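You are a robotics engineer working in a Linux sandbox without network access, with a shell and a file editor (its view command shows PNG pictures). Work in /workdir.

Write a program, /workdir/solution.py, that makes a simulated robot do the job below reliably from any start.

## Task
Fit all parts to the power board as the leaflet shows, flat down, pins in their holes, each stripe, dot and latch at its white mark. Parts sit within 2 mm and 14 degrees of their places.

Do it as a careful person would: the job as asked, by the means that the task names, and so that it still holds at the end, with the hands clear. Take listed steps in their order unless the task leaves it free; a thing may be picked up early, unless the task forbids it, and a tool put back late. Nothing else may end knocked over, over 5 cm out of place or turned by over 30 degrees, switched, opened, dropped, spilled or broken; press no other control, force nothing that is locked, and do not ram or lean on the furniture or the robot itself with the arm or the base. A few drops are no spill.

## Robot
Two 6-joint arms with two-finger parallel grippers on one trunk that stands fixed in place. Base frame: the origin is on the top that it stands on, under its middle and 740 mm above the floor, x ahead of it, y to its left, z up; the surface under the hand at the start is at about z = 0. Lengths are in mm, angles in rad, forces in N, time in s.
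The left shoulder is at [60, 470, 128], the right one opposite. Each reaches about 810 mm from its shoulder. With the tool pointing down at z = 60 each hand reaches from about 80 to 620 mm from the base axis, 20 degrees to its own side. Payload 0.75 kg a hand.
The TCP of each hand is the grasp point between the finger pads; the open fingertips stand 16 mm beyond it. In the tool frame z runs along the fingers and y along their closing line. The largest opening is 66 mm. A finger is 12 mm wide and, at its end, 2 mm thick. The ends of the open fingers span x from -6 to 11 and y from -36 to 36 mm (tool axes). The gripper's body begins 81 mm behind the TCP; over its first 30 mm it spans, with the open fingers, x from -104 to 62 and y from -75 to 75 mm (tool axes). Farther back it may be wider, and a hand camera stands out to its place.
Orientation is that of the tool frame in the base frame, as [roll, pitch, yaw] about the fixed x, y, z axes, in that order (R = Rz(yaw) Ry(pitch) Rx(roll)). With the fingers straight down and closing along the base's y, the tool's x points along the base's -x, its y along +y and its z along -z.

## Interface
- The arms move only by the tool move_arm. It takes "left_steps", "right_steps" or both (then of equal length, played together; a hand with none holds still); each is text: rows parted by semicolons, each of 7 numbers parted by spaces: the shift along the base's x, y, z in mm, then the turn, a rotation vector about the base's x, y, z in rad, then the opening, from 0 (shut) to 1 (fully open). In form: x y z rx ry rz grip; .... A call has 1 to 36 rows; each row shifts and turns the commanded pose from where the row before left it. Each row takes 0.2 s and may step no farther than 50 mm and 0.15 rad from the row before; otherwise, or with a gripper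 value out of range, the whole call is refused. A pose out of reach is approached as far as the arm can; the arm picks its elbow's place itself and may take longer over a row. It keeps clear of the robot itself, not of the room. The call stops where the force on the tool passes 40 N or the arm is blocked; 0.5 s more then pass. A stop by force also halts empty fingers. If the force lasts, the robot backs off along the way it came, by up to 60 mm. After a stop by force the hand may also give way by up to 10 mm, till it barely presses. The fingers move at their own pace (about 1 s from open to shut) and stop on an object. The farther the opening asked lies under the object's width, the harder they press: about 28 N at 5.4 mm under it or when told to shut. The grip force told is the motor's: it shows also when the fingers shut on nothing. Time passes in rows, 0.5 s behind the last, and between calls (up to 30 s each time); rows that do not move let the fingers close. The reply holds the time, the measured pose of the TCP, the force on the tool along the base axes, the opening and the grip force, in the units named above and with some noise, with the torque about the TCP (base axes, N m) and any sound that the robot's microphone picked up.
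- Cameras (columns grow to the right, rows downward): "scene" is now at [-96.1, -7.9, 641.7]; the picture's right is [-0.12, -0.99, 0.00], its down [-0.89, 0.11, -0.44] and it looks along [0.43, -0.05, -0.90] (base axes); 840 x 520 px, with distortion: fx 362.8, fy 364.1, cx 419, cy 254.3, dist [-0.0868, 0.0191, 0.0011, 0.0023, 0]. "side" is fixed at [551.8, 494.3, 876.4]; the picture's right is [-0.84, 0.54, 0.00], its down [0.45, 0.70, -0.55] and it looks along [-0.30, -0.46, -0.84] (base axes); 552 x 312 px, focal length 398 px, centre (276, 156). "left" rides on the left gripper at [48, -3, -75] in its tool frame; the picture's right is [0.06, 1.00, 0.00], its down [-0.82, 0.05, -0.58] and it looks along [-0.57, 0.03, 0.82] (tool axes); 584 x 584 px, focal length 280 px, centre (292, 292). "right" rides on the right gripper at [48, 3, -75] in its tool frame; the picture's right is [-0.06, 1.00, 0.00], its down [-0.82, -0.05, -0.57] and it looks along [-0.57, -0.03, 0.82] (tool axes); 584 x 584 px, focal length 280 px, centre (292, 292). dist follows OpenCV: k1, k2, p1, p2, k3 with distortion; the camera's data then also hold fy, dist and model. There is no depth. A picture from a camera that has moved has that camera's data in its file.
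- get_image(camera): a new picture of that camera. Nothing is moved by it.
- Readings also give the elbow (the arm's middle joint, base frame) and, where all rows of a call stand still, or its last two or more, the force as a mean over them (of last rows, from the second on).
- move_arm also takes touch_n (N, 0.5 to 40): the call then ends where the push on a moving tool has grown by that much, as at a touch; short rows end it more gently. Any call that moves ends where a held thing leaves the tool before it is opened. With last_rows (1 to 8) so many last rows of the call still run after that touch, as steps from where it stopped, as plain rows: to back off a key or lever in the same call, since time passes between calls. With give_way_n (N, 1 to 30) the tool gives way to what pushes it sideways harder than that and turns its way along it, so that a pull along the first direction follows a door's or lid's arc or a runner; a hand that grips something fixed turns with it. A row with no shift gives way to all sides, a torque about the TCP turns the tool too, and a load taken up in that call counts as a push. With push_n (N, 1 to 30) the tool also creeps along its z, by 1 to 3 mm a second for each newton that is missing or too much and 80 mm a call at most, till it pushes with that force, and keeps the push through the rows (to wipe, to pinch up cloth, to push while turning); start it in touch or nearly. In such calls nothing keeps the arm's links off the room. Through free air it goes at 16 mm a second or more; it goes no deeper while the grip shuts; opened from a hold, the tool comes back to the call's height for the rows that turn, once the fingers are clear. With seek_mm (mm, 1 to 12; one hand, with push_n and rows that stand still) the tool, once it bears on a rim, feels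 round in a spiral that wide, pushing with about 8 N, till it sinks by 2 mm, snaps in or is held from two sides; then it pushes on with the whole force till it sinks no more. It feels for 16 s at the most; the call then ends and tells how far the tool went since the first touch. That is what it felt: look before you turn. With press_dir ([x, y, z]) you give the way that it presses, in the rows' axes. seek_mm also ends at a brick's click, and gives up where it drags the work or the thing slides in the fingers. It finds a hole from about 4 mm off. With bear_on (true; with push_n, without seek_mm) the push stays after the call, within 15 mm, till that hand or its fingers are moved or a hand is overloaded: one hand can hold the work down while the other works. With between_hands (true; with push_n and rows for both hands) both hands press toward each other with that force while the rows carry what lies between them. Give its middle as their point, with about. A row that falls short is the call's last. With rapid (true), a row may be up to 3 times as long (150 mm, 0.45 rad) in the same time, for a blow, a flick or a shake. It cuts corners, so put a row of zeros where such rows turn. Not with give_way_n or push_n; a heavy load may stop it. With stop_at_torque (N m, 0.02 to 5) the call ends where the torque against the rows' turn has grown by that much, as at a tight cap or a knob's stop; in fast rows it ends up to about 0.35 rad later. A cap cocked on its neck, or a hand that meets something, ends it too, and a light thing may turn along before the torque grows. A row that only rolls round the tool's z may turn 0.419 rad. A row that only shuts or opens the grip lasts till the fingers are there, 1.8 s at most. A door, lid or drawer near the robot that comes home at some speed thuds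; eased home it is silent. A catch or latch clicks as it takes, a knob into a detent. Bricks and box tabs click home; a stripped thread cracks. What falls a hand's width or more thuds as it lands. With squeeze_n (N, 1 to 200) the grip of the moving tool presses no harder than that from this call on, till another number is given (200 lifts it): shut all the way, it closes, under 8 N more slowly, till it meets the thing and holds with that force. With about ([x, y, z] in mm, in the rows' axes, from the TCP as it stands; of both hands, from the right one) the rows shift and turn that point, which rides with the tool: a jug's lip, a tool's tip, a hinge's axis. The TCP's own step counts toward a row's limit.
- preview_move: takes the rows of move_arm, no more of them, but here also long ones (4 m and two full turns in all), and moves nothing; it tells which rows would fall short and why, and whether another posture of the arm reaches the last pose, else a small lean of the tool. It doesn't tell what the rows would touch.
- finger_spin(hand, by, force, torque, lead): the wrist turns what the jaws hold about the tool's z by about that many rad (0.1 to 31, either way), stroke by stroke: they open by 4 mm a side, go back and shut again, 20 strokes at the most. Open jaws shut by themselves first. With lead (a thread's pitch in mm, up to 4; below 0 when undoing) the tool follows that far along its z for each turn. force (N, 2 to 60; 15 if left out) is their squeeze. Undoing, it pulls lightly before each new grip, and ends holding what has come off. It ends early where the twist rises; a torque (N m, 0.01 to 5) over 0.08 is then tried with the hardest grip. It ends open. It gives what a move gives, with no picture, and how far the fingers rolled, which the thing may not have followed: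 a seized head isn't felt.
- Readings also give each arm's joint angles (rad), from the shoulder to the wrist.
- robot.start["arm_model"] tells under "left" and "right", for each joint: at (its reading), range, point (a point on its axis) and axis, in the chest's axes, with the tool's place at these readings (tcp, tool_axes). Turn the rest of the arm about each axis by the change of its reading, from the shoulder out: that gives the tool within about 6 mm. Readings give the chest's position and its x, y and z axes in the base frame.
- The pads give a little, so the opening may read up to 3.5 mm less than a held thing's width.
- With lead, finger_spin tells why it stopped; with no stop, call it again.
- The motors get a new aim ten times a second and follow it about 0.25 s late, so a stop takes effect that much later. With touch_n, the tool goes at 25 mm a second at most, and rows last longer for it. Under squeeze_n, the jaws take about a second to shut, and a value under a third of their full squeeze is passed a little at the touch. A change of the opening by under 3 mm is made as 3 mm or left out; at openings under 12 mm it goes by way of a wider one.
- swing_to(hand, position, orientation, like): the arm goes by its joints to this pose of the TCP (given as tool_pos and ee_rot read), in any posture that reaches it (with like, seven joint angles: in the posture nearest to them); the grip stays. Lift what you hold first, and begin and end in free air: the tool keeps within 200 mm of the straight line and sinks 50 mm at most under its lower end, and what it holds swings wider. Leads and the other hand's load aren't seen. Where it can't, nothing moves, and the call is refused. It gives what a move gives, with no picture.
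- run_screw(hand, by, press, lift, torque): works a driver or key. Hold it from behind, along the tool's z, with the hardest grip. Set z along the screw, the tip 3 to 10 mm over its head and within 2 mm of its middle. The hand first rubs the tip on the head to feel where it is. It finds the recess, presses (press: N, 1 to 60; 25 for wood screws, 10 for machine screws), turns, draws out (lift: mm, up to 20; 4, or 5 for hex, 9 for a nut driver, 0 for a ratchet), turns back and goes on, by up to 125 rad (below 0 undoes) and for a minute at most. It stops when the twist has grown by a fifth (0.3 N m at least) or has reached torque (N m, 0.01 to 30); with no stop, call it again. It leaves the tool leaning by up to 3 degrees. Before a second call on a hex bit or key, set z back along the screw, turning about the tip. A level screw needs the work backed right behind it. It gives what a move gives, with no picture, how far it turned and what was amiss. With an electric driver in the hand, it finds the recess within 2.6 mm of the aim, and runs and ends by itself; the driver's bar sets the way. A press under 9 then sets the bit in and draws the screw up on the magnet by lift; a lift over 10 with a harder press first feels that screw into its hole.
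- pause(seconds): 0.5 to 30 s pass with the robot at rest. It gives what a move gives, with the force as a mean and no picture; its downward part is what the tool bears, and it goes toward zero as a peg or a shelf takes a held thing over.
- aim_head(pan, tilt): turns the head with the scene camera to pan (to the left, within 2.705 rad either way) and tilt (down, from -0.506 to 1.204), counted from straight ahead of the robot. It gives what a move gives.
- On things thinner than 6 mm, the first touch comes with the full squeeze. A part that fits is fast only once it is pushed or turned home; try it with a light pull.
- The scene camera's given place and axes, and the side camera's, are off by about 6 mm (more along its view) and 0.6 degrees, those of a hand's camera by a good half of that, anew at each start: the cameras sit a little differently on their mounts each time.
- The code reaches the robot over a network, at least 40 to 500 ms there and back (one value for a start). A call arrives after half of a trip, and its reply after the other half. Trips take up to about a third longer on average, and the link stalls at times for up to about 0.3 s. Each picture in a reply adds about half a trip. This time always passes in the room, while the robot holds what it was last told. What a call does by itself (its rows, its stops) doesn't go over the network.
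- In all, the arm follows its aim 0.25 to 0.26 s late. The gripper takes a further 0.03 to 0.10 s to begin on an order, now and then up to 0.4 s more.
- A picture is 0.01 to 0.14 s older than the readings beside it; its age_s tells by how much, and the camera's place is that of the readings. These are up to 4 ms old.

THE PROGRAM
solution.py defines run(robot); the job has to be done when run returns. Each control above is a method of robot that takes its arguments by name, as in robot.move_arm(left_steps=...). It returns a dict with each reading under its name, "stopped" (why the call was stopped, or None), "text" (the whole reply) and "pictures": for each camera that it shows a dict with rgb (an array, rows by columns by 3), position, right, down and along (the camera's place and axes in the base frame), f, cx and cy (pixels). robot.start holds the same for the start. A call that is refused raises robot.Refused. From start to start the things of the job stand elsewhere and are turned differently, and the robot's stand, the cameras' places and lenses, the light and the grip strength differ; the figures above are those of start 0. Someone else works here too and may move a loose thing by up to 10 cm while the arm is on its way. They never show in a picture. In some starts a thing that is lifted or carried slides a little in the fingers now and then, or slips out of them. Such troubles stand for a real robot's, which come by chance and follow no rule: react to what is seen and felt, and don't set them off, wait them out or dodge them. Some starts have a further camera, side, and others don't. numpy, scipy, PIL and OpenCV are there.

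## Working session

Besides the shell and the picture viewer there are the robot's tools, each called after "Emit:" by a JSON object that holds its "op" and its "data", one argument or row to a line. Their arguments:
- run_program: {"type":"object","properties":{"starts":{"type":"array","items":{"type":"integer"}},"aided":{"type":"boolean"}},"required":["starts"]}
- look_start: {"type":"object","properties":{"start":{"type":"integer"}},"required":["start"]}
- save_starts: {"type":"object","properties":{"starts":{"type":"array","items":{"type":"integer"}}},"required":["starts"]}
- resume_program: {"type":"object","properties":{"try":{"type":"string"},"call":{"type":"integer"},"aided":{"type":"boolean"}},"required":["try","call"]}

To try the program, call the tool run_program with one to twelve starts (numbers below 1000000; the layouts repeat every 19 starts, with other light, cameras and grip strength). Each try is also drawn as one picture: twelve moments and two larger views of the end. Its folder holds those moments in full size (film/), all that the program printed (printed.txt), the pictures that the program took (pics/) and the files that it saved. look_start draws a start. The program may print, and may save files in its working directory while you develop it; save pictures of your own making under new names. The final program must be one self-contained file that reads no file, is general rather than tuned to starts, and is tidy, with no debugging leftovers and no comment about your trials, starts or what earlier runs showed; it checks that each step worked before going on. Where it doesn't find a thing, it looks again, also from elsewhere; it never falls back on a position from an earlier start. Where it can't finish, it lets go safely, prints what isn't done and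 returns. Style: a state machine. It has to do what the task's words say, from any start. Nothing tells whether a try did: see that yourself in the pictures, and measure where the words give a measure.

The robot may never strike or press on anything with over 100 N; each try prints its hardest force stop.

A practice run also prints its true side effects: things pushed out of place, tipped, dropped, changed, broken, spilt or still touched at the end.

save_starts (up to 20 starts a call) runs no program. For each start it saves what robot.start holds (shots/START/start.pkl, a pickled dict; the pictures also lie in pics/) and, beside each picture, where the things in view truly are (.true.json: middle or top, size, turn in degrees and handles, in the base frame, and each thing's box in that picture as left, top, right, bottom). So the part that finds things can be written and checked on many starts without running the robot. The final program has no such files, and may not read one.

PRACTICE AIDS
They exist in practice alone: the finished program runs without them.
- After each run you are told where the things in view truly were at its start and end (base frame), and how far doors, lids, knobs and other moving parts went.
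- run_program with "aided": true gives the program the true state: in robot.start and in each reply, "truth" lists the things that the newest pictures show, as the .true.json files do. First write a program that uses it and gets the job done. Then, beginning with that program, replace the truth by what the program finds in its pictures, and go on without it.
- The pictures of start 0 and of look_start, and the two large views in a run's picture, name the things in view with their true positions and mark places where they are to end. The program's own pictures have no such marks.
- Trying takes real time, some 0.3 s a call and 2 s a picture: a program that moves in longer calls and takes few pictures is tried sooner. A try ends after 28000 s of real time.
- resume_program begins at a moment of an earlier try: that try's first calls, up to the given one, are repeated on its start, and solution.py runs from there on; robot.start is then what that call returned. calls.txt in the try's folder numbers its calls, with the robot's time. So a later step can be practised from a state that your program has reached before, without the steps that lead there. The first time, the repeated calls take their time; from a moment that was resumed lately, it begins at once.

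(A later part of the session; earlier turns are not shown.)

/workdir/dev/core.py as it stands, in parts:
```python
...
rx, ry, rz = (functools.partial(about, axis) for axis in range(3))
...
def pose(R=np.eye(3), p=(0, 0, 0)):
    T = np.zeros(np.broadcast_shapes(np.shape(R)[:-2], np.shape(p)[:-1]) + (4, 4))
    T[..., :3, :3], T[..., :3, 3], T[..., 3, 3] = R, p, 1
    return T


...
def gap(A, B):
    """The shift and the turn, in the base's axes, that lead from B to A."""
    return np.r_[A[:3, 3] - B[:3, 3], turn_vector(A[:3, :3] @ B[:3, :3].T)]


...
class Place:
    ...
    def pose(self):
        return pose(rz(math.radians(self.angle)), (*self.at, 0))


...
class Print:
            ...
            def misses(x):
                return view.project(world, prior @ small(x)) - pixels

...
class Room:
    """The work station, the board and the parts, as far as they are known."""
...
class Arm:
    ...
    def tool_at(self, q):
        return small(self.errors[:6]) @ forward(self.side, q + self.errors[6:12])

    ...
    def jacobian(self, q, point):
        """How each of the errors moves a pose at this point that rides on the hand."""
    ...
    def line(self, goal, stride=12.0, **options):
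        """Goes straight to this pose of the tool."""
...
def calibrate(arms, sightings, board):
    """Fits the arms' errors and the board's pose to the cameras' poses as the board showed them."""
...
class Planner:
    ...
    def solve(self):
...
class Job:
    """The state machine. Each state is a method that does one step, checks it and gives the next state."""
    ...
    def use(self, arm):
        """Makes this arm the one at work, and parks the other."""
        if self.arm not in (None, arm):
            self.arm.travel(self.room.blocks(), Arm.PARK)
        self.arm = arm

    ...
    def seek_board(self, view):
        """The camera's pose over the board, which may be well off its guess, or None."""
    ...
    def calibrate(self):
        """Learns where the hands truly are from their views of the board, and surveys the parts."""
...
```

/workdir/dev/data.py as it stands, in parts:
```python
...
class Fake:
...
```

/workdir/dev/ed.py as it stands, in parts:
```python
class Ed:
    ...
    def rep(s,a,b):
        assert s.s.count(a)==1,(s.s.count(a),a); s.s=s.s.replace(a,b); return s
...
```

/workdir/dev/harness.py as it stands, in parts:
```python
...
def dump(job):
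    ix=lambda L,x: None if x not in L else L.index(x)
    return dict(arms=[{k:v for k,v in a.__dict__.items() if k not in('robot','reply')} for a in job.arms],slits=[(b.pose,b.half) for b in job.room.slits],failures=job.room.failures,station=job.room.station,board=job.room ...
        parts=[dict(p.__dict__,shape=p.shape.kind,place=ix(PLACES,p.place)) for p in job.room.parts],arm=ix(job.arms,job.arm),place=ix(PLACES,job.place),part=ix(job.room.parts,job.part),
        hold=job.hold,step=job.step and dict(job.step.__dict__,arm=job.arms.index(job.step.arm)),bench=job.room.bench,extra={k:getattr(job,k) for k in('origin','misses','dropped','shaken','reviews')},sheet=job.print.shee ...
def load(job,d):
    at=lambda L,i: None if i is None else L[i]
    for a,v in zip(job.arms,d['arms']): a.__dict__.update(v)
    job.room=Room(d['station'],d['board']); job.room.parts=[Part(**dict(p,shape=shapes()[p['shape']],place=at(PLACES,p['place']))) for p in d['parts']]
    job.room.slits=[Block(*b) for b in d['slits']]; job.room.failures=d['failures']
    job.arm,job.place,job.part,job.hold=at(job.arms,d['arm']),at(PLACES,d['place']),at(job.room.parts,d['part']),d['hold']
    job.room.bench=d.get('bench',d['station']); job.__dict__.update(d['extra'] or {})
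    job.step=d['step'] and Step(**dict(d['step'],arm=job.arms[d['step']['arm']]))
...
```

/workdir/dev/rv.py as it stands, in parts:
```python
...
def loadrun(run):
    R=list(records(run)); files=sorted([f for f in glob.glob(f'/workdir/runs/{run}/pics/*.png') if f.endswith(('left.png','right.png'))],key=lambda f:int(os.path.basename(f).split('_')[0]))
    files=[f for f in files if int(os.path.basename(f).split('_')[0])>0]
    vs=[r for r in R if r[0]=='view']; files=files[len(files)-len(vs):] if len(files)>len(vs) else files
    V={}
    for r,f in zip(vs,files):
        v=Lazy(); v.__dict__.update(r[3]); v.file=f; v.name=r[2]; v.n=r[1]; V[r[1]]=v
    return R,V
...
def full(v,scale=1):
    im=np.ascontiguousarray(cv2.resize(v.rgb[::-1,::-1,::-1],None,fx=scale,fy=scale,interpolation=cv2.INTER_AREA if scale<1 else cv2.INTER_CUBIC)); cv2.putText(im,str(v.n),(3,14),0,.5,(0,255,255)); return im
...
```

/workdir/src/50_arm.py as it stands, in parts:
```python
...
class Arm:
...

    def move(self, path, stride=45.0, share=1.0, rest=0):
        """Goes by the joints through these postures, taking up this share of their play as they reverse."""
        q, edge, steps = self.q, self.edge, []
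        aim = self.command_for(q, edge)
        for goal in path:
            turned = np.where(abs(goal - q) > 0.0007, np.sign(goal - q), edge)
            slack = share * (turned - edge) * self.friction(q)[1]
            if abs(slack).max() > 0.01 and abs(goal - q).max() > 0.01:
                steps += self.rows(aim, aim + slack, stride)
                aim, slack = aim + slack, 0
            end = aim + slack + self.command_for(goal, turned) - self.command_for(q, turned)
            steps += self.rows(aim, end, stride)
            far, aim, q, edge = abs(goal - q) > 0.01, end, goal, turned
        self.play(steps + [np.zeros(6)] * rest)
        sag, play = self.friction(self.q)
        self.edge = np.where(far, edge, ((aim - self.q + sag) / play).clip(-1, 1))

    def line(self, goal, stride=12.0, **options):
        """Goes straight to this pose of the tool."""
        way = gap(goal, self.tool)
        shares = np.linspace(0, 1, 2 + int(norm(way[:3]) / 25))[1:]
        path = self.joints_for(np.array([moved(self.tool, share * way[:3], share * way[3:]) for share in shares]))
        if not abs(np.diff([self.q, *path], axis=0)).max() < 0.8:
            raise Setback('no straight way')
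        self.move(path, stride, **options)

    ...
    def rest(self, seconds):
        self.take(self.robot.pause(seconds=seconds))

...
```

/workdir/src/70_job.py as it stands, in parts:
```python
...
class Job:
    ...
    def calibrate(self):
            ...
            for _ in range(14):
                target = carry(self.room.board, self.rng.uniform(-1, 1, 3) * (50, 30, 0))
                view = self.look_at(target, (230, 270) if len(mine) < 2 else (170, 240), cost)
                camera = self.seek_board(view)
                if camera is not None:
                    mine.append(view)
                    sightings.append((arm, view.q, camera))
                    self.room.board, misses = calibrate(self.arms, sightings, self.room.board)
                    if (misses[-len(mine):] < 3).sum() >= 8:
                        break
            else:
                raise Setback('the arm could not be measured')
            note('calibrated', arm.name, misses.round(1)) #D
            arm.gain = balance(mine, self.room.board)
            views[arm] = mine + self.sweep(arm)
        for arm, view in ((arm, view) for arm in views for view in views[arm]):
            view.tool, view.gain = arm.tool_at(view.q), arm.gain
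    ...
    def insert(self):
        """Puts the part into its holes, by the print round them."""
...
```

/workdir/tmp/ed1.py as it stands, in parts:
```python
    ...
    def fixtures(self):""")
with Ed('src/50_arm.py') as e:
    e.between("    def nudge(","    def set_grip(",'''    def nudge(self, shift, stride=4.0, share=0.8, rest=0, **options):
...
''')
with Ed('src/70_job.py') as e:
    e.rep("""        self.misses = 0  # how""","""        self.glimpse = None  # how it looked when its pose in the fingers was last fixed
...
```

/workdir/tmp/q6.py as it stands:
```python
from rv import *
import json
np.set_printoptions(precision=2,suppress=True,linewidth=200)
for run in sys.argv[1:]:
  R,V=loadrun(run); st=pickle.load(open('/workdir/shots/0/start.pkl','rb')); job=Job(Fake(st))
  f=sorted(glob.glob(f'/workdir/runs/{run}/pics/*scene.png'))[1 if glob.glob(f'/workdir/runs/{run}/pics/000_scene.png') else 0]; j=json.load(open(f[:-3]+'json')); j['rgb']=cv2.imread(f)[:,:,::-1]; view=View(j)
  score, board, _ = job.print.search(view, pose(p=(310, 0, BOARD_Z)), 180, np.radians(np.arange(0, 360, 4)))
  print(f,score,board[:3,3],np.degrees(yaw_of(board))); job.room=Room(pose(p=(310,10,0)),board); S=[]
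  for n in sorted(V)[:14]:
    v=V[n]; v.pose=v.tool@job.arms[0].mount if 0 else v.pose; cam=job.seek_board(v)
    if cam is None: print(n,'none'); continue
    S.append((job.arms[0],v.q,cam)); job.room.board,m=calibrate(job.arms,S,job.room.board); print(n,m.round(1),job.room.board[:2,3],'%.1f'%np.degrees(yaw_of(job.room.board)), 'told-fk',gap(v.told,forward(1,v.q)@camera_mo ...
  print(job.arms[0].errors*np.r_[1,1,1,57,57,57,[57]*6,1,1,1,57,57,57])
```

```bash
cd /workdir/dev; export PYTHONPATH=.:$PYTHONPATH; python3 ../tmp/q6.py 025_start38 025_start48 2>&1 | cut -c1-260; for s in 38 39 44 48; do f=$(ls /workdir/runs/025_start$s/pics/*left.json | sed -n 3p); echo $f; cat $f | tr -d ' \n'; echo; done; cat rv.py | head -60
```

```text
/workdir/runs/025_start38/pics/004_scene.png 0.9213098287582397 [309.37  17.99  24.  ] -87.99999999999999
6 [0.] [303.91   5.07] -91.1 told-fk [-0. -0. -0.  0.  0. -0.]
8 [0.2 0.2] [302.12  10.84] -90.2 told-fk [ 0.  0. -0.  0.  0.  0.]
10 [1.1 3.7 1.5] [305.49   7.  ] -90.2 told-fk [ 0. -0. -0. -0.  0.  0.]
12 [3.5 2.8 3.  3.9] [308.95   5.1 ] -89.8 told-fk [-0.  0. -0.  0.  0.  0.]
14 [ 3.5  4.8  2.   4.4 11.5] [308.9    4.75] -89.7 told-fk [0. 0. 0. 0. 0. 0.]
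16 [8.2 3.1 1.8 5.3 9.2 0.4] [309.16   7.18] -89.8 told-fk [ 0. -0. -0. -0.  0.  0.]
18 [6.1 2.5 3.1 8.5 8.9 3.8 4.2] [306.68   8.09] -90.1 told-fk [ 0. -0. -0. -0.  0.  0.]
20 [6.6 2.2 3.4 8.  9.  4.4 3.8 8.8] [306.59   8.09] -90.1 told-fk [ 0.  0. -0.  0.  0.  0.]
22 [ 7.8  2.3  3.6  5.5 10.2  4.4  5.   8.3  4.1] [307.95   6.94] -90.0 told-fk [ 0. -0.  0. -0. -0. -0.]
24 [ 8.1  2.   4.1  6.1 10.4  4.   5.   8.2  3.9  4.6] [307.47   6.78] -90.0 told-fk [-0. -0.  0.  0.  0. -0.]
26 [ 7.3  2.7  4.5  6.9 10.9  4.2  4.6  8.   4.   4.   1.7] [307.07   6.65] -90.1 told-fk [-0.  0. -0.  0.  0. -0.]
28 [ 7.3  2.   4.5  7.  10.2  3.8  4.5  8.5  4.5  4.4  2.3  2.5] [306.95   6.54] -90.1 told-fk [ 0.  0.  0.  0.  0. -0.]
30 [7.4 2.1 4.4 7.1 9.6 3.7 4.4 8.8 5.  4.5 2.4 2.3 5.3] [306.84   6.85] -90.0 told-fk [ 0.  0.  0. -0. -0.  0.]
32 [ 7.3  1.8  4.6  6.8 10.4  3.6  5.   8.4  4.4  4.4  2.1  2.6  5.9  4.8] [307.1    6.47] -90.1 told-fk [ 0.  0. -0.  0.  0.  0.]
[ 0.   -0.   -5.59  0.57  0.72 -0.   -0.   -0.9  -0.3   0.82  0.84  1.16  2.06 -0.04  1.18  0.13 -0.36 -0.02]
/workdir/runs/025_start48/pics/005_scene.png 0.926073431968689 [310.52  14.99  24.  ] -91.99999999999999
6 [0.] [300.45   2.7 ] -92.9 told-fk [ 0.  0. -0.  0.  0. -0.]
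8 [0.2 0.2] [307.18   8.35] -90.5 told-fk [ 0.  0. -0.  0.  0. -0.]
10 [0.7 6.  1.2] [309.72   5.62] -90.5 told-fk [ 0.  0. -0.  0.  0. -0.]
12 [1.8 6.1 2.2 1.6] [312.22   3.89] -90.1 told-fk [-0.  0. -0.  0.  0.  0.]
14 [2.  6.8 3.6 1.7 3.8] [311.63   3.34] -90.0 told-fk [-0. -0.  0. -0. -0. -0.]
16 [3.  5.8 4.  0.9 5.5 6.7] [311.82   3.51] -90.1 told-fk [-0.  0. -0.  0. -0. -0.]
18 [3.7 5.5 4.7 2.3 2.7 9.8 1.1] [311.22   4.13] -90.3 told-fk [ 0.  0. -0. -0. -0.  0.]
20 [3.7 5.  4.8 2.4 3.4 9.8 1.4 3.9] [311.47   4.97] -90.4 told-fk [ 0.  0. -0.  0.  0.  0.]
22 [3.9 5.7 4.4 2.  4.2 9.5 2.5 2.9 6.1] [311.45   5.35] -90.4 told-fk [-0. -0.  0.  0.  0.  0.]
24 [5.1 6.  4.3 1.1 5.2 9.8 2.8 2.2 5.5 4. ] [311.89   5.82] -90.4 told-fk [ 0.  0. -0.  0.  0. -0.]
26 [5.1 5.1 4.8 1.5 5.3 9.9 2.3 2.4 6.1 4.  3.6] [312.08   6.03] -90.4 told-fk [-0. -0. -0.  0.  0. -0.]
28 [5.3 5.3 5.2 1.7 5.8 9.8 2.5 2.2 5.8 3.6 3.1 5.2] [312.01   6.45] -90.4 told-fk [-0. -0.  0. -0.  0. -0.]
30 [5.4 5.  5.6 1.9 5.8 9.7 2.4 2.3 6.  3.7 2.9 5.  7. ] [311.95   6.63] -90.4 told-fk [-0. -0.  0. -0. -0. -0.]
32 [5.4 4.8 5.2 1.7 5.7 9.8 2.  2.7 6.3 3.8 3.  5.5 7.2 5.7] [312.01   6.45] -90.4 told-fk [ 0. -0.  0.  0. -0.  0.]
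[-0.    0.   -4.87  0.44  0.84  0.    0.   -0.72 -0.72  1.12 -0.32  2.7   3.43  3.31 -4.88  0.01  0.07 -0.05]
/workdir/runs/025_start38/pics/009_left.json
{"position":[282.5,203.6,203.4],"right":[0.9088,-0.1269,0.3974],"down":[-0.3703,-0.6841,0.6283],"along":[0.1922,-0.7182,-0.6687],"f":279.6,"cx":292.0,"cy":292.0,"age_s":0.1}
/workdir/runs/025_start39/pics/009_left.json
{"position":[241.5,28.4,240.4],"right":[0.4429,0.8825,0.1583],"down":[0.6767,-0.4448,0.5868],"along":[0.5882,-0.1528,-0.7942],"f":279.6,"cx":292.0,"cy":292.0,"age_s":0.052}
/workdir/runs/025_start44/pics/009_left.json
{"position":[237.8,20.4,234.4],"right":[0.4951,0.8614,0.1138],"down":[0.634,-0.4477,0.6306],"along":[0.5941,-0.2401,-0.7678],"f":279.6,"cx":292.0,"cy":292.0,"age_s":0.028}
/workdir/runs/025_start48/pics/010_left.json
{"position":[283.1,201.4,198.3],"right":[0.9028,-0.1492,0.4034],"down":[-0.3883,-0.6861,0.6152],"along":[0.185,-0.7119,-0.6774],"f":279.6,"cx":292.0,"cy":292.0,"age_s":0.107}
"""Helpers to look at a run: views by call number, overlays of fits."""
from data import *
def records(run):
    f=open(f'/workdir/runs/{run}/rec.pkl','rb')
    while True:
        try: yield pickle.load(f)
        except Exception: return
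def loadrun(run):
    R=list(records(run)); files=sorted([f for f in glob.glob(f'/workdir/runs/{run}/pics/*.png') if f.endswith(('left.png','right.png'))],key=lambda f:int(os.path.basename(f).split('_')[0]))
    files=[f for f in files if int(os.path.basename(f).split('_')[0])>0]
    vs=[r for r in R if r[0]=='view']; files=files[len(files)-len(vs):] if len(files)>len(vs) else files
    V={}
    for r,f in zip(vs,files):
        v=Lazy(); v.__dict__.update(r[3]); v.file=f; v.name=r[2]; v.n=r[1]; V[r[1]]=v
    return R,V
class Lazy(View):
    def __init__(s): pass
    def rgb(s): return np.ascontiguousarray(cv2.imread(s.file)[:,:,::-1])
def full(v,scale=1):
    im=np.ascontiguousarray(cv2.resize(v.rgb[::-1,::-1,::-1],None,fx=scale,fy=scale,interpolation=cv2.INTER_AREA if scale<1 else cv2.INTER_CUBIC)); cv2.putText(im,str(v.n),(3,14),0,.5,(0,255,255)); return im
def state_at(R,n):
    return [r for r in R if r[0]=='state' and r[1]<=n][-1]
def job_at(run,R,n):
    """A Job loaded from the last state record at or before call n."""
    ns={}; ns.update(globals()); exec(open('/workdir/dev/harness.py').read().split('def note')[0].split('SPY=None')[1].split('\n',1)[1],ns)
    s=run.split('start')[1]; st=pickle.load(open('/workdir/shots/0/start.pkl','rb'))
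    job=Job(Fake(st)); r=state_at(R,n); ns['load'](job,r[4]); return job
if __name__=='__main__':
    # rv.py RUN full n n n | rv.py RUN fit n n n (all views of the fit)
    R,V=loadrun(sys.argv[1]); mode=sys.argv[2]; ns=[int(x) for x in sys.argv[3:]]; ims=[]
    if mode in('full','half'):
        ims=[full(V[max(k for k in V if k<=n)],1 if mode=='full' else .6) for n in ns]; cols=3 if mode=='full' else 4
    else:
        for r in R:
            if r[0]=='fit' and r[1] in ns:
                kind,T,k=r[3]
                for v in [V[n] for n in sorted(V) if n<=r[1]][-k:]:
                    ims+=[overlay(v,shapes()[kind],T,230,shapes()[kind].radius+9,text=f'{v.n} {r[2][:14]}',lines=l) for l in ((0,1) if mode=='fit' else (1,))]
        cols=6
    mont(ims,'/workdir/tmp/a.png',min(cols,len(ims)),False)
```

```bash
cd /workdir/dev; export PYTHONPATH=.:$PYTHONPATH; cat > ../tmp/c1.py <<'E'
from rv import *
import json
np.set_printoptions(precision=2,suppress=True,linewidth=200)
for run in sys.argv[2:]:
  R,V=loadrun(run); st=pickle.load(open('/workdir/shots/0/start.pkl','rb')); job=Job(Fake(st))
  job.room=Room(pose(p=(310,10,0)),pose(rz(-np.pi/2),(310,8,24))); S=[]
  print(len(V))
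  for n in sorted(V)[:int(sys.argv[1])]:
    v=V[n]; v.pose=v.told; cam=job.seek_board(v)
    if cam is None: print(n,'none'); continue
    S.append((n,v.name,v.q,cam))
  pickle.dump(S,open(f'/workdir/tmp/sight_{run}.pkl','wb'))
E
time python3 ../tmp/c1.py 70 025_start38 025_start48
```

```text
112
112
real	0m29.447s
user	0m29.357s
sys	0m0.159s
```

```bash
cd /workdir/dev; export PYTHONPATH=.:$PYTHONPATH; cat > ../tmp/c2.py <<'E'
from rv import *
import matplotlib; matplotlib.use('Agg'); import matplotlib.pyplot as plt
np.set_printoptions(precision=2,suppress=True,linewidth=200)
fig,ax=plt.subplots(4,6,figsize=(18,11))
for row,run in enumerate(sys.argv[1:]):
  S=pickle.load(open(f'/workdir/tmp/sight_{run}.pkl','rb')); st=pickle.load(open('/workdir/shots/0/start.pkl','rb')); job=Job(Fake(st)); a=job.arms[0]
  board=pose(rz(-np.pi/2),(310,8,24)); SS=[(a,q,c) for n,nm,q,c in S]
  for _ in range(3): board,m=calibrate(job.arms,SS,board)
  print(m.round(1)); print(a.errors*np.r_[1,1,1,57,57,57,[57]*6,1,1,1,57,57,57])
  D=[];Q=[];M=[]
  for _,q,c in SS:
    e=a.tool_at(q)@a.mount; miss=gap(board@c,e); J=a.jacobian(q,e[:3,3])[:,6:12]; D.append(np.linalg.solve(J,miss)*1000); Q.append(q); M.append(miss)
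  D=np.array(D);Q=np.array(Q); M=np.array(M); print(M.std(0)*[1,1,1,1000,1000,1000], D.std(0))
  for k in range(6):
    ax[2*row,k].plot(Q[:,k],D[:,k],'.'); ax[2*row,k].set_title(f'{run} j{k+1} vs q')
    ax[2*row+1,k].plot(Q[:,5],D[:,k],'.'); ax[2*row+1,k].set_title(f'j{k+1} vs q6')
plt.tight_layout(); plt.savefig('/workdir/tmp/a.png',dpi=80)
E
python3 ../tmp/c2.py 025_start38 025_start48
```

```text
Traceback (most recent call last):
  File "/workdir/dev/../tmp/c2.py", line 2, in <module>
    import matplotlib; matplotlib.use('Agg'); import matplotlib.pyplot as plt
    ^^^^^^^^^^^^^^^^^
ModuleNotFoundError: No module named 'matplotlib'
```

```bash
cd /workdir/dev; export PYTHONPATH=.:$PYTHONPATH; cat > plot.py <<'E'
import numpy as np, cv2
def panel(x,y,title,size=(300,220),ylim=None):
    im=np.full((size[1],size[0],3),255,np.uint8); x=np.asarray(x,float); y=np.asarray(y,float)
    x0,x1=x.min(),x.max(); y0,y1=ylim or (y.min(),y.max())
    X=(20+(x-x0)/(x1-x0+1e-9)*(size[0]-30)).astype(int); Y=(size[1]-20-(y-y0)/(y1-y0+1e-9)*(size[1]-45)).astype(int)
    if y0<0<y1: yy=int(size[1]-20+y0/(y1-y0)*(size[1]-45)); cv2.line(im,(0,yy),(size[0],yy),(200,200,200))
    for a,b in zip(X,Y): cv2.circle(im,(int(a),int(b)),2,(200,50,0),-1)
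    cv2.putText(im,'%s y %.1f..%.1f'%(title,y0,y1),(3,14),0,.42,(0,0,0)); cv2.putText(im,'%.2f .. %.2f'%(x0,x1),(3,size[1]-4),0,.42,(0,0,0)); cv2.rectangle(im,(0,0),(size[0]-1,size[1]-1),(0,0,0))
    return im
def sheet(rows,f='/workdir/tmp/a.png'): cv2.imwrite(f,np.vstack([np.hstack(r) for r in rows]))
E
cat > ../tmp/c2.py <<'E'
from rv import *
from plot import *
np.set_printoptions(precision=2,suppress=True,linewidth=200)
rows=[]
for row,run in enumerate(sys.argv[1:]):
  S=pickle.load(open(f'/workdir/tmp/sight_{run}.pkl','rb')); st=pickle.load(open('/workdir/shots/0/start.pkl','rb')); job=Job(Fake(st)); a=job.arms[0]
  board=pose(rz(-np.pi/2),(310,8,24)); SS=[(a,q,c) for n,nm,q,c in S]
  for _ in range(3): board,m=calibrate(job.arms,SS,board)
  print(m.round(1)); print(a.errors*np.r_[1,1,1,57,57,57,[57]*6,1,1,1,57,57,57])
  D=[];Q=[];M=[]
  for _,q,c in SS:
    e=a.tool_at(q)@a.mount; miss=gap(board@c,e); J=a.jacobian(q,e[:3,3])[:,6:12]; D.append(np.linalg.solve(J,miss)*1000); Q.append(q); M.append(miss)
  D=np.array(D);Q=np.array(Q); M=np.array(M); print(M.std(0)*[1,1,1,1000,1000,1000], D.std(0))
  rows+=[[panel(Q[:,k],D[:,k],f'j{k+1} vs q') for k in range(6)],[panel(Q[:,5],D[:,k],f'j{k+1} vs q6') for k in range(6)]]
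sheet(rows)
E
python3 ../tmp/c2.py 025_start38 025_start48
```

```text
[ 7.8  2.3  4.4  7.2 10.3  4.6  3.3  8.7  5.   5.3  2.   2.7  5.4  5.3  6.2  3.9  7.1  2.9  1.5  5.8  6.8  6.3 10.1  6.2  7.2  3.2  3.8  7.5  9.8  7.7  4.6  8.   4.9  2.3  3.9  5.7  3.2  7.7  7.8
  3.   5.2  8.7  8.8  4.1  2.5  5.3  2.2  7.2  3.6  8.2  3.6  5.   4.9  4.8  3.8  4.9  6.3  5.4  3.4  4.3  9.2  4.7  3.1  2.8  7.   4.9  5.4  4.7  3.3  4.5]
[ 0.   -0.   -7.3   0.71  0.82 -0.   -0.   -1.14 -0.29  0.72  0.93  1.13  2.09 -0.12  1.03  0.11 -0.51 -0.02]
[0.84 0.82 0.56 3.58 4.51 3.93] [2.8  4.08 7.1  5.13 6.62 4.2 ]
[ 5.1  3.5  5.7  1.6  5.9  9.3  2.8  4.4  7.1  3.6  3.3  5.8  7.2  5.2  6.1  4.2  3.5  8.2  1.4  6.   4.5  9.4  7.3  6.   8.6  6.9  7.3  4.3  6.   7.2  7.8  5.3  6.3  5.2  8.9  8.6  6.6  2.7 11.3
  2.6  7.1  4.7 11.8  5.4  5.3  3.2  6.1  7.8  8.   7.8  5.1  6.2  6.   6.8  5.2  4.3  8.5  3.2  6.   9.9  8.7  6.6  7.1  5.1  2.8  7.6  3.6 10.2  5.3  8.8]
[ 0.   -0.   -8.41  0.79  1.11 -0.    0.   -1.23 -0.84  1.16 -0.22  2.62  3.25  3.39 -4.59  0.1   0.17 -0.05]
[0.83 1.22 0.61 4.26 4.39 4.51] [3.04 4.98 8.19 5.14 7.16 4.24]
```

View /workdir/tmp/a.png

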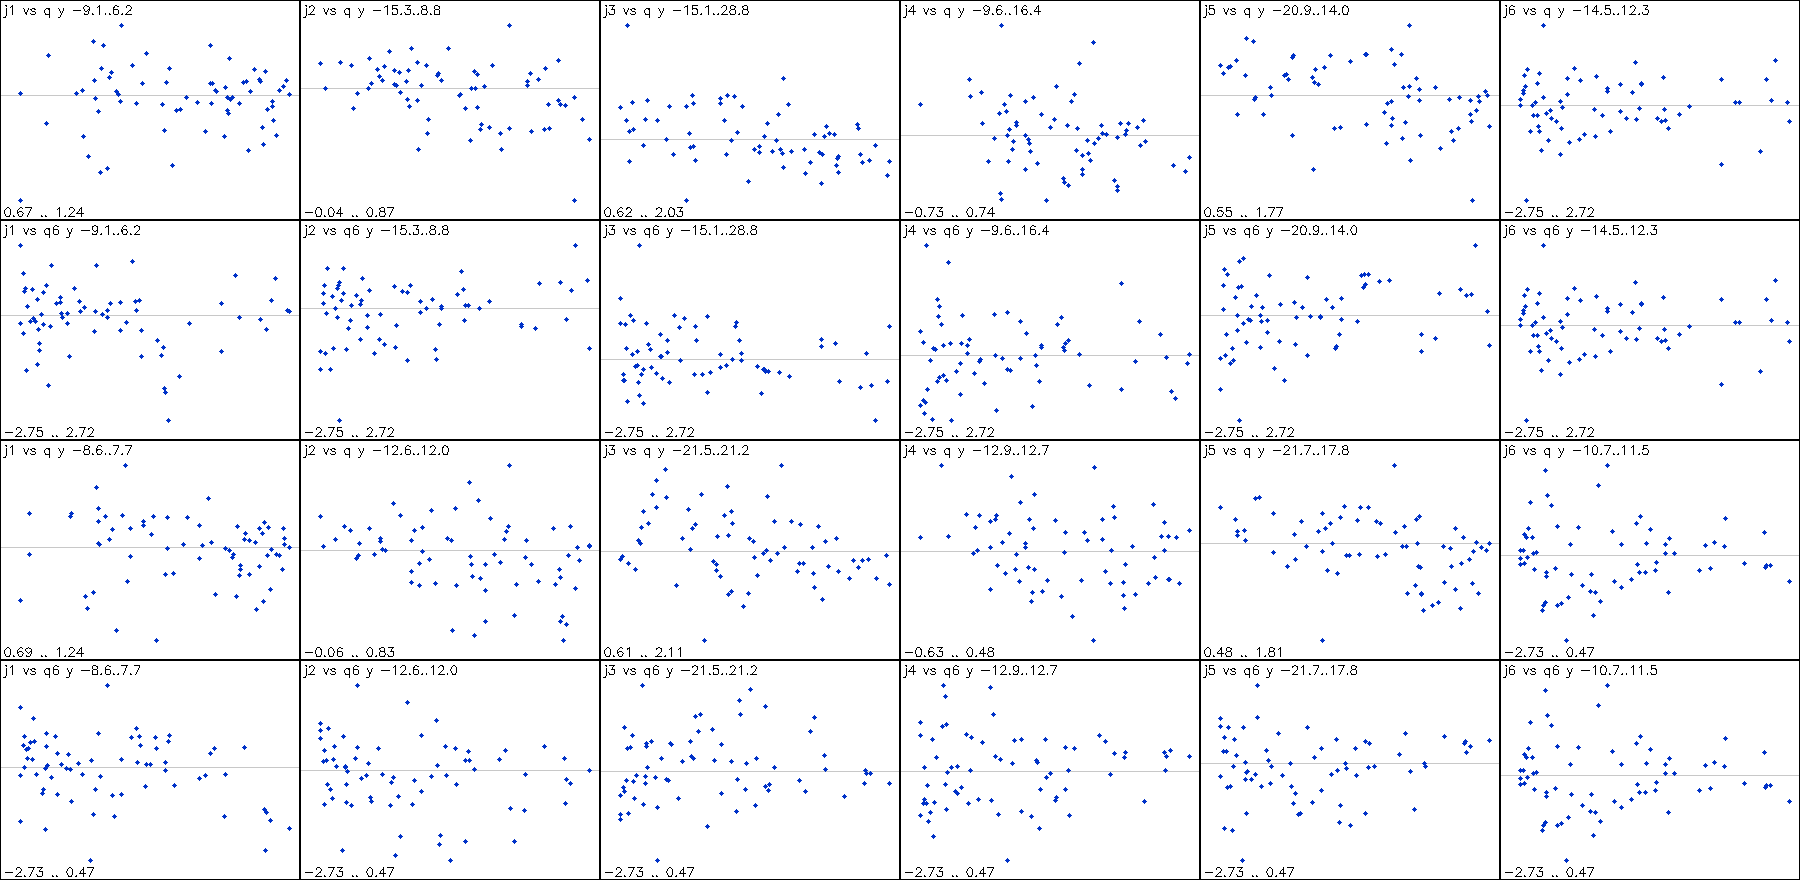

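```bash
cd /workdir/dev; export PYTHONPATH=.:$PYTHONPATH; for s in 38 39 40 41 42 43 44 45 46 47 48 49; do python3 - <<E
import json,glob,numpy as np
a=[json.load(open(f)).get('age_s') for f in sorted(glob.glob('/workdir/runs/025_start$s/pics/*left.json'))[1:60]]
print($s,'age',np.round(np.percentile([x for x in a if x is not None],[0,50,100]),3))
E
done; sed -n 5,12p /workdir/runs/025_start38/calls.txt | cut -c1-150;  sed -n 5,12p /workdir/runs/025_start39/calls.txt | cut -c1-150; cat harness.py | head -70
```

```text
38 age [0.099 0.116 0.132]
39 age [0.023 0.038 0.055]
40 age [0.024 0.036 0.057]
41 age [0.015 0.032 0.047]
42 age [0.015 0.032 0.048]
43 age [0.083 0.095 0.114]
44 age [0.014 0.03  0.045]
45 age [0.017 0.03  0.05 ]
46 age [0.014 0.026 0.046]
47 age [0.024 0.04  0.057]
48 age [0.102 0.119 0.134]
49 age [0.02  0.037 0.053]
5 8.3 s move_arm
6 8.3 s get_image
7 11.6 s move_arm
8 11.7 s get_image
9 13.5 s move_arm
10 13.5 s get_image
11 15.3 s move_arm
12 15.4 s get_image
5 8.9 s move_arm
6 9.1 s get_image
7 11.4 s move_arm
8 11.6 s get_image
9 14.3 s move_arm
10 14.5 s get_image
11 17.7 s move_arm
12 17.9 s get_image
import pickle, time, os, glob, traceback
np.set_printoptions(precision=1,suppress=True,linewidth=190)
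class Spy:
    def __init__(s,robot): s.r=robot; s.start=robot.start; s.Refused=robot.Refused; s.n=0; s.t=robot.start['time_s']
    def __getattr__(s,name):
        def f(**k):
            s.n+=1; out=getattr(s.r,name)(**k); s.truth=out.get('truth') or getattr(s,'truth0',None); s.truth0=s.truth; s.t=out.get('time_s',s.t)
            if REC and 'left_tool_pos' in out: pickle.dump(('call',s.n,name,k,{a:b for a,b in out.items() if a not in('pictures','text','truth')}),REC)
            if out.get('stopped') or 'out of reach' in out.get('text',''): note('STOP',str(out.get('stopped'))[:150],'REACH' if 'out of reach' in out['text'] else '')
            return out
        return f
MAXSET=8; SEEN=[]; SPY=None; OUT=None; REC=None; T0=time.time(); STOP_AFTER=int(os.environ.get('STOP_AFTER',99))
def dump(job):
    ix=lambda L,x: None if x not in L else L.index(x)
    return dict(arms=[{k:v for k,v in a.__dict__.items() if k not in('robot','reply')} for a in job.arms],slits=[(b.pose,b.half) for b in job.room.slits],failures=job.room.failures,station=job.room.station,board=job.room.board,
        parts=[dict(p.__dict__,shape=p.shape.kind,place=ix(PLACES,p.place)) for p in job.room.parts],arm=ix(job.arms,job.arm),place=ix(PLACES,job.place),part=ix(job.room.parts,job.part),
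        hold=job.hold,step=job.step and dict(job.step.__dict__,arm=job.arms.index(job.step.arm)),bench=job.room.bench,extra={k:getattr(job,k) for k in('origin','misses','dropped','shaken','reviews')},sheet=job.print.sheets[0.5] if not any(SEEN) else None,keys=job.print.keys)
def load(job,d):
    at=lambda L,i: None if i is None else L[i]
    for a,v in zip(job.arms,d['arms']): a.__dict__.update(v)
    job.room=Room(d['station'],d['board']); job.room.parts=[Part(**dict(p,shape=shapes()[p['shape']],place=at(PLACES,p['place']))) for p in d['parts']]
    job.room.slits=[Block(*b) for b in d['slits']]; job.room.failures=d['failures']
    job.arm,job.place,job.part,job.hold=at(job.arms,d['arm']),at(PLACES,d['place']),at(job.room.parts,d['part']),d['hold']
    job.room.bench=d.get('bench',d['station']); job.__dict__.update(d['extra'] or {})
    job.step=d['step'] and Step(**dict(d['step'],arm=job.arms[d['step']['arm']]))
def note(*a,view=None,arm=None,fit=None,state=None,job=None):
    if SPY is None: return
    if view is not None: pickle.dump(('view',SPY.n,arm,{k:v for k,v in view.__dict__.items() if k!='rgb'}),REC)
    if fit is not None: pickle.dump(('fit',SPY.n,a[0],fit),REC)
    if state is not None:
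        a=('==',state.__name__,job.place.label if job.place else '','t=%.0f cpu=%.0f real=%.0f'%(SPY.t,time.process_time(),time.time()-T0))
        if job.room and job.room.parts: pickle.dump(('state',SPY.n,SPY.t,state.__name__,dump(job)),REC); SEEN.append(1)
        if state.__name__=='choose' and sum(bool(p.place) for p in job.room.parts)>=LIMIT: raise SystemExit
        if job.setbacks[job.place]>=MAXSET or time.time()-T0>REAL or os.path.exists('/workdir/STOP'): raise SystemExit
    if a: print(SPY.n,*[np.array(x) if isinstance(x,list) and x and isinstance(x[0],float) else x for x in a],file=OUT,flush=True)
    REC.flush()
def records(run):
    f=open(f'/workdir/runs/{run}/rec.pkl','rb')
    while True:
        try: yield pickle.load(f)
        except EOFError: return
def run(robot):
    global SPY,OUT,REC
    SPY=Spy(robot); OUT=open('out.txt','w'); REC=open('rec.pkl','wb'); job=Job(SPY)
    if robot.start['time_s']>0:
        r=[r for r in records(RESUME[0]) if r[0]=='state' and r[1]==RESUME[1]][-1]; load(job,r[4]); SPY.n=r[1]; f=next(q for q in records(RESUME[0]) if q[0]=='state')[4]
        if f.get('sheet') is not None: job.print.sheets[0.5],job.print.keys,job.print.letters=f['sheet'],f['keys'],[]
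        job.prepare=getattr(job,r[3])
    try: job.run()
    except SystemExit: pass
    except Exception: note('CRASH',traceback.format_exc()); print(traceback.format_exc()[-600:])
    print('fitted',sum(bool(p.place) for p in job.room.parts),'setbacks',sum(job.setbacks.values()),'cpu %.0f'%time.process_time(),'rss %.0f'%(__import__('resource').getrusage(0).ru_maxrss/1024))
```

```bash
cd /workdir/dev; export PYTHONPATH=.:$PYTHONPATH; cp -r ../src ../tmp/src_025; cd ..; python3 - <<'E'
import sys; sys.path.insert(0,'dev')
from ed import Ed
with Ed('src/50_arm.py') as e:
    e.rep("def move(self, path, stride=45.0, share=1.0, rest=0):","def move(self, path, stride=45.0, rest=2):")
    e.rep('"""Goes by the joints through these postures, taking up this share of their play as they reverse."""','"""Goes by the joints through these postures, taking up their play as they reverse, and comes to rest."""')
    e.rep("slack = share * (turned - edge)","slack = (turned - edge)")
    e.rep("def line(self, goal, stride=12.0, **options):","def line(self, goal):")
    e.rep("self.move(path, stride, **options)","self.move(path, stride=12.0, rest=1)")
with Ed('src/70_job.py') as e:
    e.rep("(misses[-len(mine):] < 3).sum()","(misses[-len(mine):] < 3 + 2 * self.setbacks[None]).sum()")
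E
cat dev/sb.sh dev/lg.sh; dev/sb.sh 025 | cut -c1-900
```

```text
#!/bin/bash
for d in /workdir/runs/$1_start${2:-*}; do echo "$(basename $d) $(grep ' == ' $d/out.txt | tail -1 | cut -d' ' -f1,3-)"; awk '/ == /{pl=$4} /SETBACK|CRASH/{$2=""; gsub(/; the commanded.*/,""); printf "%s[%s]; ",substr($0,1,70),pl} / == (shun|review)/{printf "%s %s[%s]; ",$1,$3,pl} END{print ""}' $d/out.txt | sed -E 's/ +/ /g; s/the pins did not drop in/nodrop/g; s/it does not sit right/nosit/g'; done
#!/bin/bash
# lg.sh RUN FROM TO
awk -v a=$2 -v b=$3 '$1>=a && $1<=b' /workdir/runs/$1/out.txt | grep -v -E " (lifted|opened) " | sed -E 's/ +/ /g; s/\[ /[/g; s/np.float64//g; s/array//g; s/ cpu=.*//' | awk '/ hold /{h=$4; next} / slip\? /{h=h">"$4; next} / board /{b=$3; next} / miss /{print $0, "q",h,b; b=""; next} / == /{printf "%s%s ",$3,($3=="examine"?" "$4:""); next} {print}' | cut -c1-170
025_start38 228 calibrate  t=266 cpu=31 real=533
32 calibrate the arm could not be measured[t=5]; 64 calibrate the arm could not be measured[t=42]; 96 calibrate the arm could not be measured[t=77]; 128 calibrate the arm could not be measured[t=113]; 160 calibrate the arm could not be measured[t=152]; 192 calibrate the arm could not be measured[t=191]; 224 calibrate the arm could not be measured[t=229]; 256 calibrate the arm could not be measured[t=266]; 
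025_start39 866 grasp C3 t=1562 cpu=102 real=3590
817 grasp no way to grip it[C3]; 824 grasp no way to grip it[C3]; 831 grasp no way to grip it[C3]; 838 grasp no way to grip it[C3]; 845 grasp no way to grip it[C3]; 852 grasp no way to grip it[C3]; 859 grasp no way to grip it[C3]; 866 grasp no way to grip it[C3]; 
025_start40 1566 insert L2 t=2918 cpu=162 real=5808
293 grasp it is not where it was[L2]; 300 shun[L2]; 833 check nosit[C2]; 1325 review[Q1]; 1493 insert no straight way[L2]; 1563 insert no straight way[L2]; 1633 insert no straight way[L2]; 
025_start41 572 stand L2 t=751 cpu=68 real=1728
345 stand no straight way[L2]; 383 stand no straight way[L2]; 420 stand no straight way[L2]; 457 stand no straight way[L2]; 494 stand no straight way[L2]; 532 stand no straight way[L2]; 569 stand no straight way[L2]; 606 stand no straight way[L2]; 
025_start42 1930 finish C3 t=3008 cpu=176 real=5385
470 check nosit[K1]; 983 stand nodrop[C3]; 1054 stand no straight way[C3]; 1125 stand no straight way[C3]; 1195 stand no straight way[C3]; 1837 review[Q1]; 1880 review[Q1]; 1910 review[C3]; 
025_start43 1710 finish Q1 t=3153 cpu=172 real=5183
510 check nosit[K1]; 691 shun[CX1]; 703 shun[CX1]; 1563 carry the arm fell short[Q1]; 1613 review[Q1]; 1644 review[Q1]; 1672 review[C5]; 1710 review[Q1]; 
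025_start44 1526 insert C2 t=2246 cpu=126 real=4990
238 check nosit[CN2]; 923 check nosit[C2]; 1031 stand nodrop[C2]; 1194 check nosit[C2]; 1229 check nosit[C2]; 1448 insert nodrop[C2]; 1614 insert nodrop[C2]; 
025_start45 1725 insert C2 t=2830 cpu=167 real=5946
166 shun[CN2]; 1000 grasp stopped in row 1 (right hand): the force on the tool passe[C2]; 1649 review[Q1]; 1684 review[C5]; 
025_start46 2171 insert C4 t=3120 cpu=188 real=5962
1020 check nosit[C2]; 1186 check nosit[C3]; 1333 check nosit[C3]; 1571 grasp no way to grip it[C5]; 1578 grasp no way to grip it[C5]; 1585 grasp no way to grip it[C5]; 1592 grasp no way to grip it[C5]; 1726 stand nodrop[C5]; 2136 review[Q1]; 
025_start47 1577 search Q1 t=2726 cpu=193 real=4702
995 insert nodrop[C2]; 1088 check nosit[C4]; 1387 review[Q1]; 1423 shun[Q1]; 1435 shun[Q1]; 1447 shun[Q1]; 
025_start48 228 calibrate  t=258 cpu=32 real=488
32 calibrate the arm could not be measured[t=5]; 64 calibrate the arm could not be measured[t=42]; 96 calibrate the arm could not be measured[t=78]; 128 calibrate the arm could not be measured[t=116]; 160 calibrate the arm could not be measured[t=151]; 192 calibrate the arm could not be measured[t=186]; 224 calibrate the arm could not be measured[t=222]; 256 calibrate the arm could not be measured[t=258]; 
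025_start49 1683 draw_out C3 t=2833 cpu=159 real=5996
1175 check nosit[C4]; 1459 insert nodrop[C1]; 1610 review[Q1]; 1635 review[L2]; 
```

```bash
cd /workdir; dev/lg.sh 025_start41 262 420
```

```text
263 examined backlight connector q 4.7 tilt 1 [386.8 -278.9 20.2] moved [1. 0. 0.3] 1
grasp 263 plan right cost 0.1 final open 30.9 closing [1. -0. 0.] tilt 1
265 sight q 4.9 [0.3 0.1 -0. -0. 0. 0.1]
267 sight q 4.7 [-0.3 0.2 -0. -0. -0. 0.2]
269 arrived [0.2 -0.3 0.5] [-0. -0. 0.] dz -0.5 [1.7 -0.1 4. ]
270 sight q 4.5 [0.1 -0.1 -0. -0. -0. 0.1]
271 shut 18.7 of 19.9 32.8
draw_out 272 draw 8.4 [-0.3 -0.8 -5.4] 18.7
lift carry 274 carry cost 0.0 final [274.9 -91.4 24. ]
insert 276 miss [0.3 -1.7 37.7 -0.2 -0.2 0.2] [-4.2 -8.8 -2.5] q 4.4 48
278 miss [0.5 1.3 16.8 0. -0.3 -0.3] [0.3 2.9 4. ] q 4.4 47
280 miss [-0.3 -0.1 9.6 0.4 -0.2 -0.3] [0.8 2.1 3.9] q 4.6 42
283 miss [0.2 0.8 -1.4 0.1 -0.2 -0.3] [0. 0.8 10.7] q 4.6 45
283 in after 0 top 3.0 [0. 0. 0.]
check 291 CHECK CN3 q 4.2 tight 4.0 [-0. -0.3 -0. 0. 0. -0.1] [0.1 -0.3 -1.4 -2. -1. 0.1]
choose examine L2 298 examined drum choke q 3.5 tilt 86 [178.2 35.8 14. ] moved [0.4 -0. -0.4] 16
grasp 299 plan right cost 12.7 rest 1 open 23.3 closing [0.1 -1. 0. ] tilt 36
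301 sight q 3.5 [0.4 -0.1 -0. 1.7 -2.4 -0.3]
303 sight q 3.6 [-0.2 -0.1 -0. 1.6 -2.2 0.1]
305 arrived [0.4 0.2 0.9] [0.2 0. -0.1] dz -0.5 [0.8 2.5 3.5]
306 sight q 3.6 [-0.1 0.3 -0. 1. -1.4 0.3]
307 shut 11.5 of 12.2 33.1
draw_out 308 draw 7.0 [-0.8 -0.7 -4.4] 11.5
lift carry 310 carry cost 10.5 rest 1 [308.6 192.4 14. ]
stand 312 miss [1.4 -0.3 38.6 -0.5 0. -0.4] [-6.5 -13.2 1. ] q -0.6 
314 miss [-0.2 0. 17. 0.2 0.2 0.4] [1.3 2. 3.2] q -1.0 
316 miss [0.1 0.3 8.1 0.2 0.1 -0.2] [0.7 1.7 3.2] q -1.1 
319 miss [0.4 1. 4.4 0.6 0.3 -1.2] [3.8 4.3 5.8] q -1.1 
321 miss [-0.1 -0. 4.2 0.7 0.7 -6.6] [7.9 13.5 5.4] q -0.9 
323 miss [-2.7 -1. 15.9 0.1 0.1 0.2] [0.2 -1.9 -4.5] q -1.2 
325 miss [4.3 -0.3 17.5 -0. -0.1 -0.1] [-7.1 -14. 0.2] q -0.9 
327 miss [4.2 0.6 14.4 0.6 -0.2 -0.3] [1.8 2.8 3. ] q -1.0 
330 miss [2.3 1.5 4.3 0.9 -0.2 -0.6] [0.9 -0.9 6. ] q -1.2 
332 miss [1.9 1.7 4.2 1. -0.3 -1. ] [8.7 15. 4.9] q -1.0 
334 miss [-2.4 0.6 16.3 0.7 -0.1 -16.4] [0. 0.3 -4.5] q -1.1 
336 miss [2.2 3.7 15.5 0.2 -0.2 0. ] [-10. -17. 0.3] q -0.6 
338 miss [2.3 4.6 13.6 0.5 -0.4 0.1] [3.3 4.2 2.5] q -0.7 
341 miss [1. 3.3 4.4 0.9 0.5 -4.6] [1.9 4.2 6.1] q -0.6 
343 miss [0.4 0.7 4.2 1.1 0.3 -0.5] [9.2 17. 5.4] q -0.7 
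345 miss [1.7 -2.6 16.2 0.4 -0.4 32. ] [-1.9 -0.9 -4.5] q -0.7 
345 SETBACK stand no straight way
recover carry 348 carry cost 10.5 rest 1 [308.6 192.4 14. ]
stand 350 miss [-0.8 0.2 39.1 -0.2 0.5 -4.1] [8.7 15.6 -2.1] q -0.5 
352 miss [0.4 -0.3 18.8 0. -0.3 4.1] [-8.7 -13.8 0.8] q -0.8 
354 miss [0.5 0.6 15.3 0.5 -0.6 4.2] [2.7 3.6 3. ] q -0.8 
357 miss [-0.2 1.1 4.6 1. -0.2 0.7] [0.7 0.7 6.5] q -0.6 
359 miss [0.1 0.8 4.5 1.2 -0.3 1.7] [5. 12.1 4.8] q -0.9 
361 miss [0.2 -0.2 17.9 1.5 -0.7 3.2] [1.9 4.8 -3.9] q -0.6 
363 miss [6.7 -0.1 15.8 -0.2 -0.2 1. ] [-6. -11.6 1.5] q -1.0 
365 miss [2.9 -0.3 7.5 -0.1 -0.2 0.7] [3.1 5.4 1. ] q -1.1 
368 miss [3.4 1.8 4.5 1.1 -0.6 0.5] [2.3 2.4 6.6] q -1.6 
370 miss [2.5 0.6 4.3 1.1 -0.6 0.1] [4.2 7.5 5.9] q -1.3 
372 miss [-0.2 -0.2 16. 0.8 -0.6 -15.7] [1. 2.1 -3.8] q -1.2 
374 miss [1.9 3.7 16.2 -0.1 -0.1 0.1] [-9.5 -15.8 1. ] q -0.7 
376 miss [2.2 3.8 12.2 0.1 -0.5 0.3] [2.7 5.1 2.3] q -0.8 
379 miss [2.3 4.3 4.4 0.7 0. -0.3] [8.8 12.4 6.7] q -1.0 
381 miss [0.5 2. 4.3 0.8 -0. -0.8] [10. 15.4 6.2] q -0.8 
383 miss [-0.2 1.7 18.3 0.6 -0.7 31.6] [0.8 0.3 -3.8] q -0.7 
383 SETBACK stand no straight way
recover carry 385 carry cost 10.5 rest 1 [308.6 192.4 14. ]
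stand 387 miss [-4.4 0.7 36.7 -0.2 0.2 2.3] [9. 14.5 -1. ] q -0.3 
389 miss [-0.8 -0.3 18.9 -0. 0.3 -1.6] [2.5 3.2 2.6] q -1.0 
391 miss [0.3 -0.5 6.3 0.1 0.2 -1.6] [0.6 1.5 2.9] q -1.2 
394 miss [1.5 1.5 4.6 0.1 0.4 -2.9] [-5.2 -11.7 4.8] q -0.8 
396 miss [1.5 1.3 4.4 0.6 0.4 -2.7] [6.2 10.4 5.1] q -1.3 
398 miss [0.3 0.4 15.8 0.1 0.3 -1.7] [-1.2 -1.7 -4.9] q -0.9 
400 miss [5.7 0.4 19.7 0.3 -0. -0.2] [-7.3 -13.1 0.7] q -1.0 
402 miss [5.4 0.1 13.1 0.9 -0.5 -0.1] [3.4 2.9 3.2] q -0.9 
405 miss [3.5 1.3 4.4 1.4 -0.5 -0.4] [2.1 1.9 5.2] q -1.3 
407 miss [2.7 0.6 4.4 1.6 -0.6 -0.9] [8.3 12.3 6.5] q -1.6 
409 miss [-1.7 0.4 14.4 0.9 -0.5 -16.2] [-0.2 -3. -6. ] q -1.0 
411 miss [0.1 4.7 19.1 0.5 0. 0.7] [-8.9 -14.9 0.7] q -0.3 
413 miss [2.4 4.8 14. 0.8 -0.3 0.1] [2. 2.9 3.2] q -0.5 
416 miss [2.5 3.4 4.4 1.5 0.3 -0.3] [3.3 8.3 5.4] q -1.2 
418 miss [1.5 0.2 4.5 1.3 0.2 -1.1] [9.3 16.5 4.8] q -1.1 
420 miss [1.2 -0.7 19.3 1.1 -0.8 31.7] [1.7 3.2 -5.5] q -0.9 
420 SETBACK stand no straight way
recover 
```

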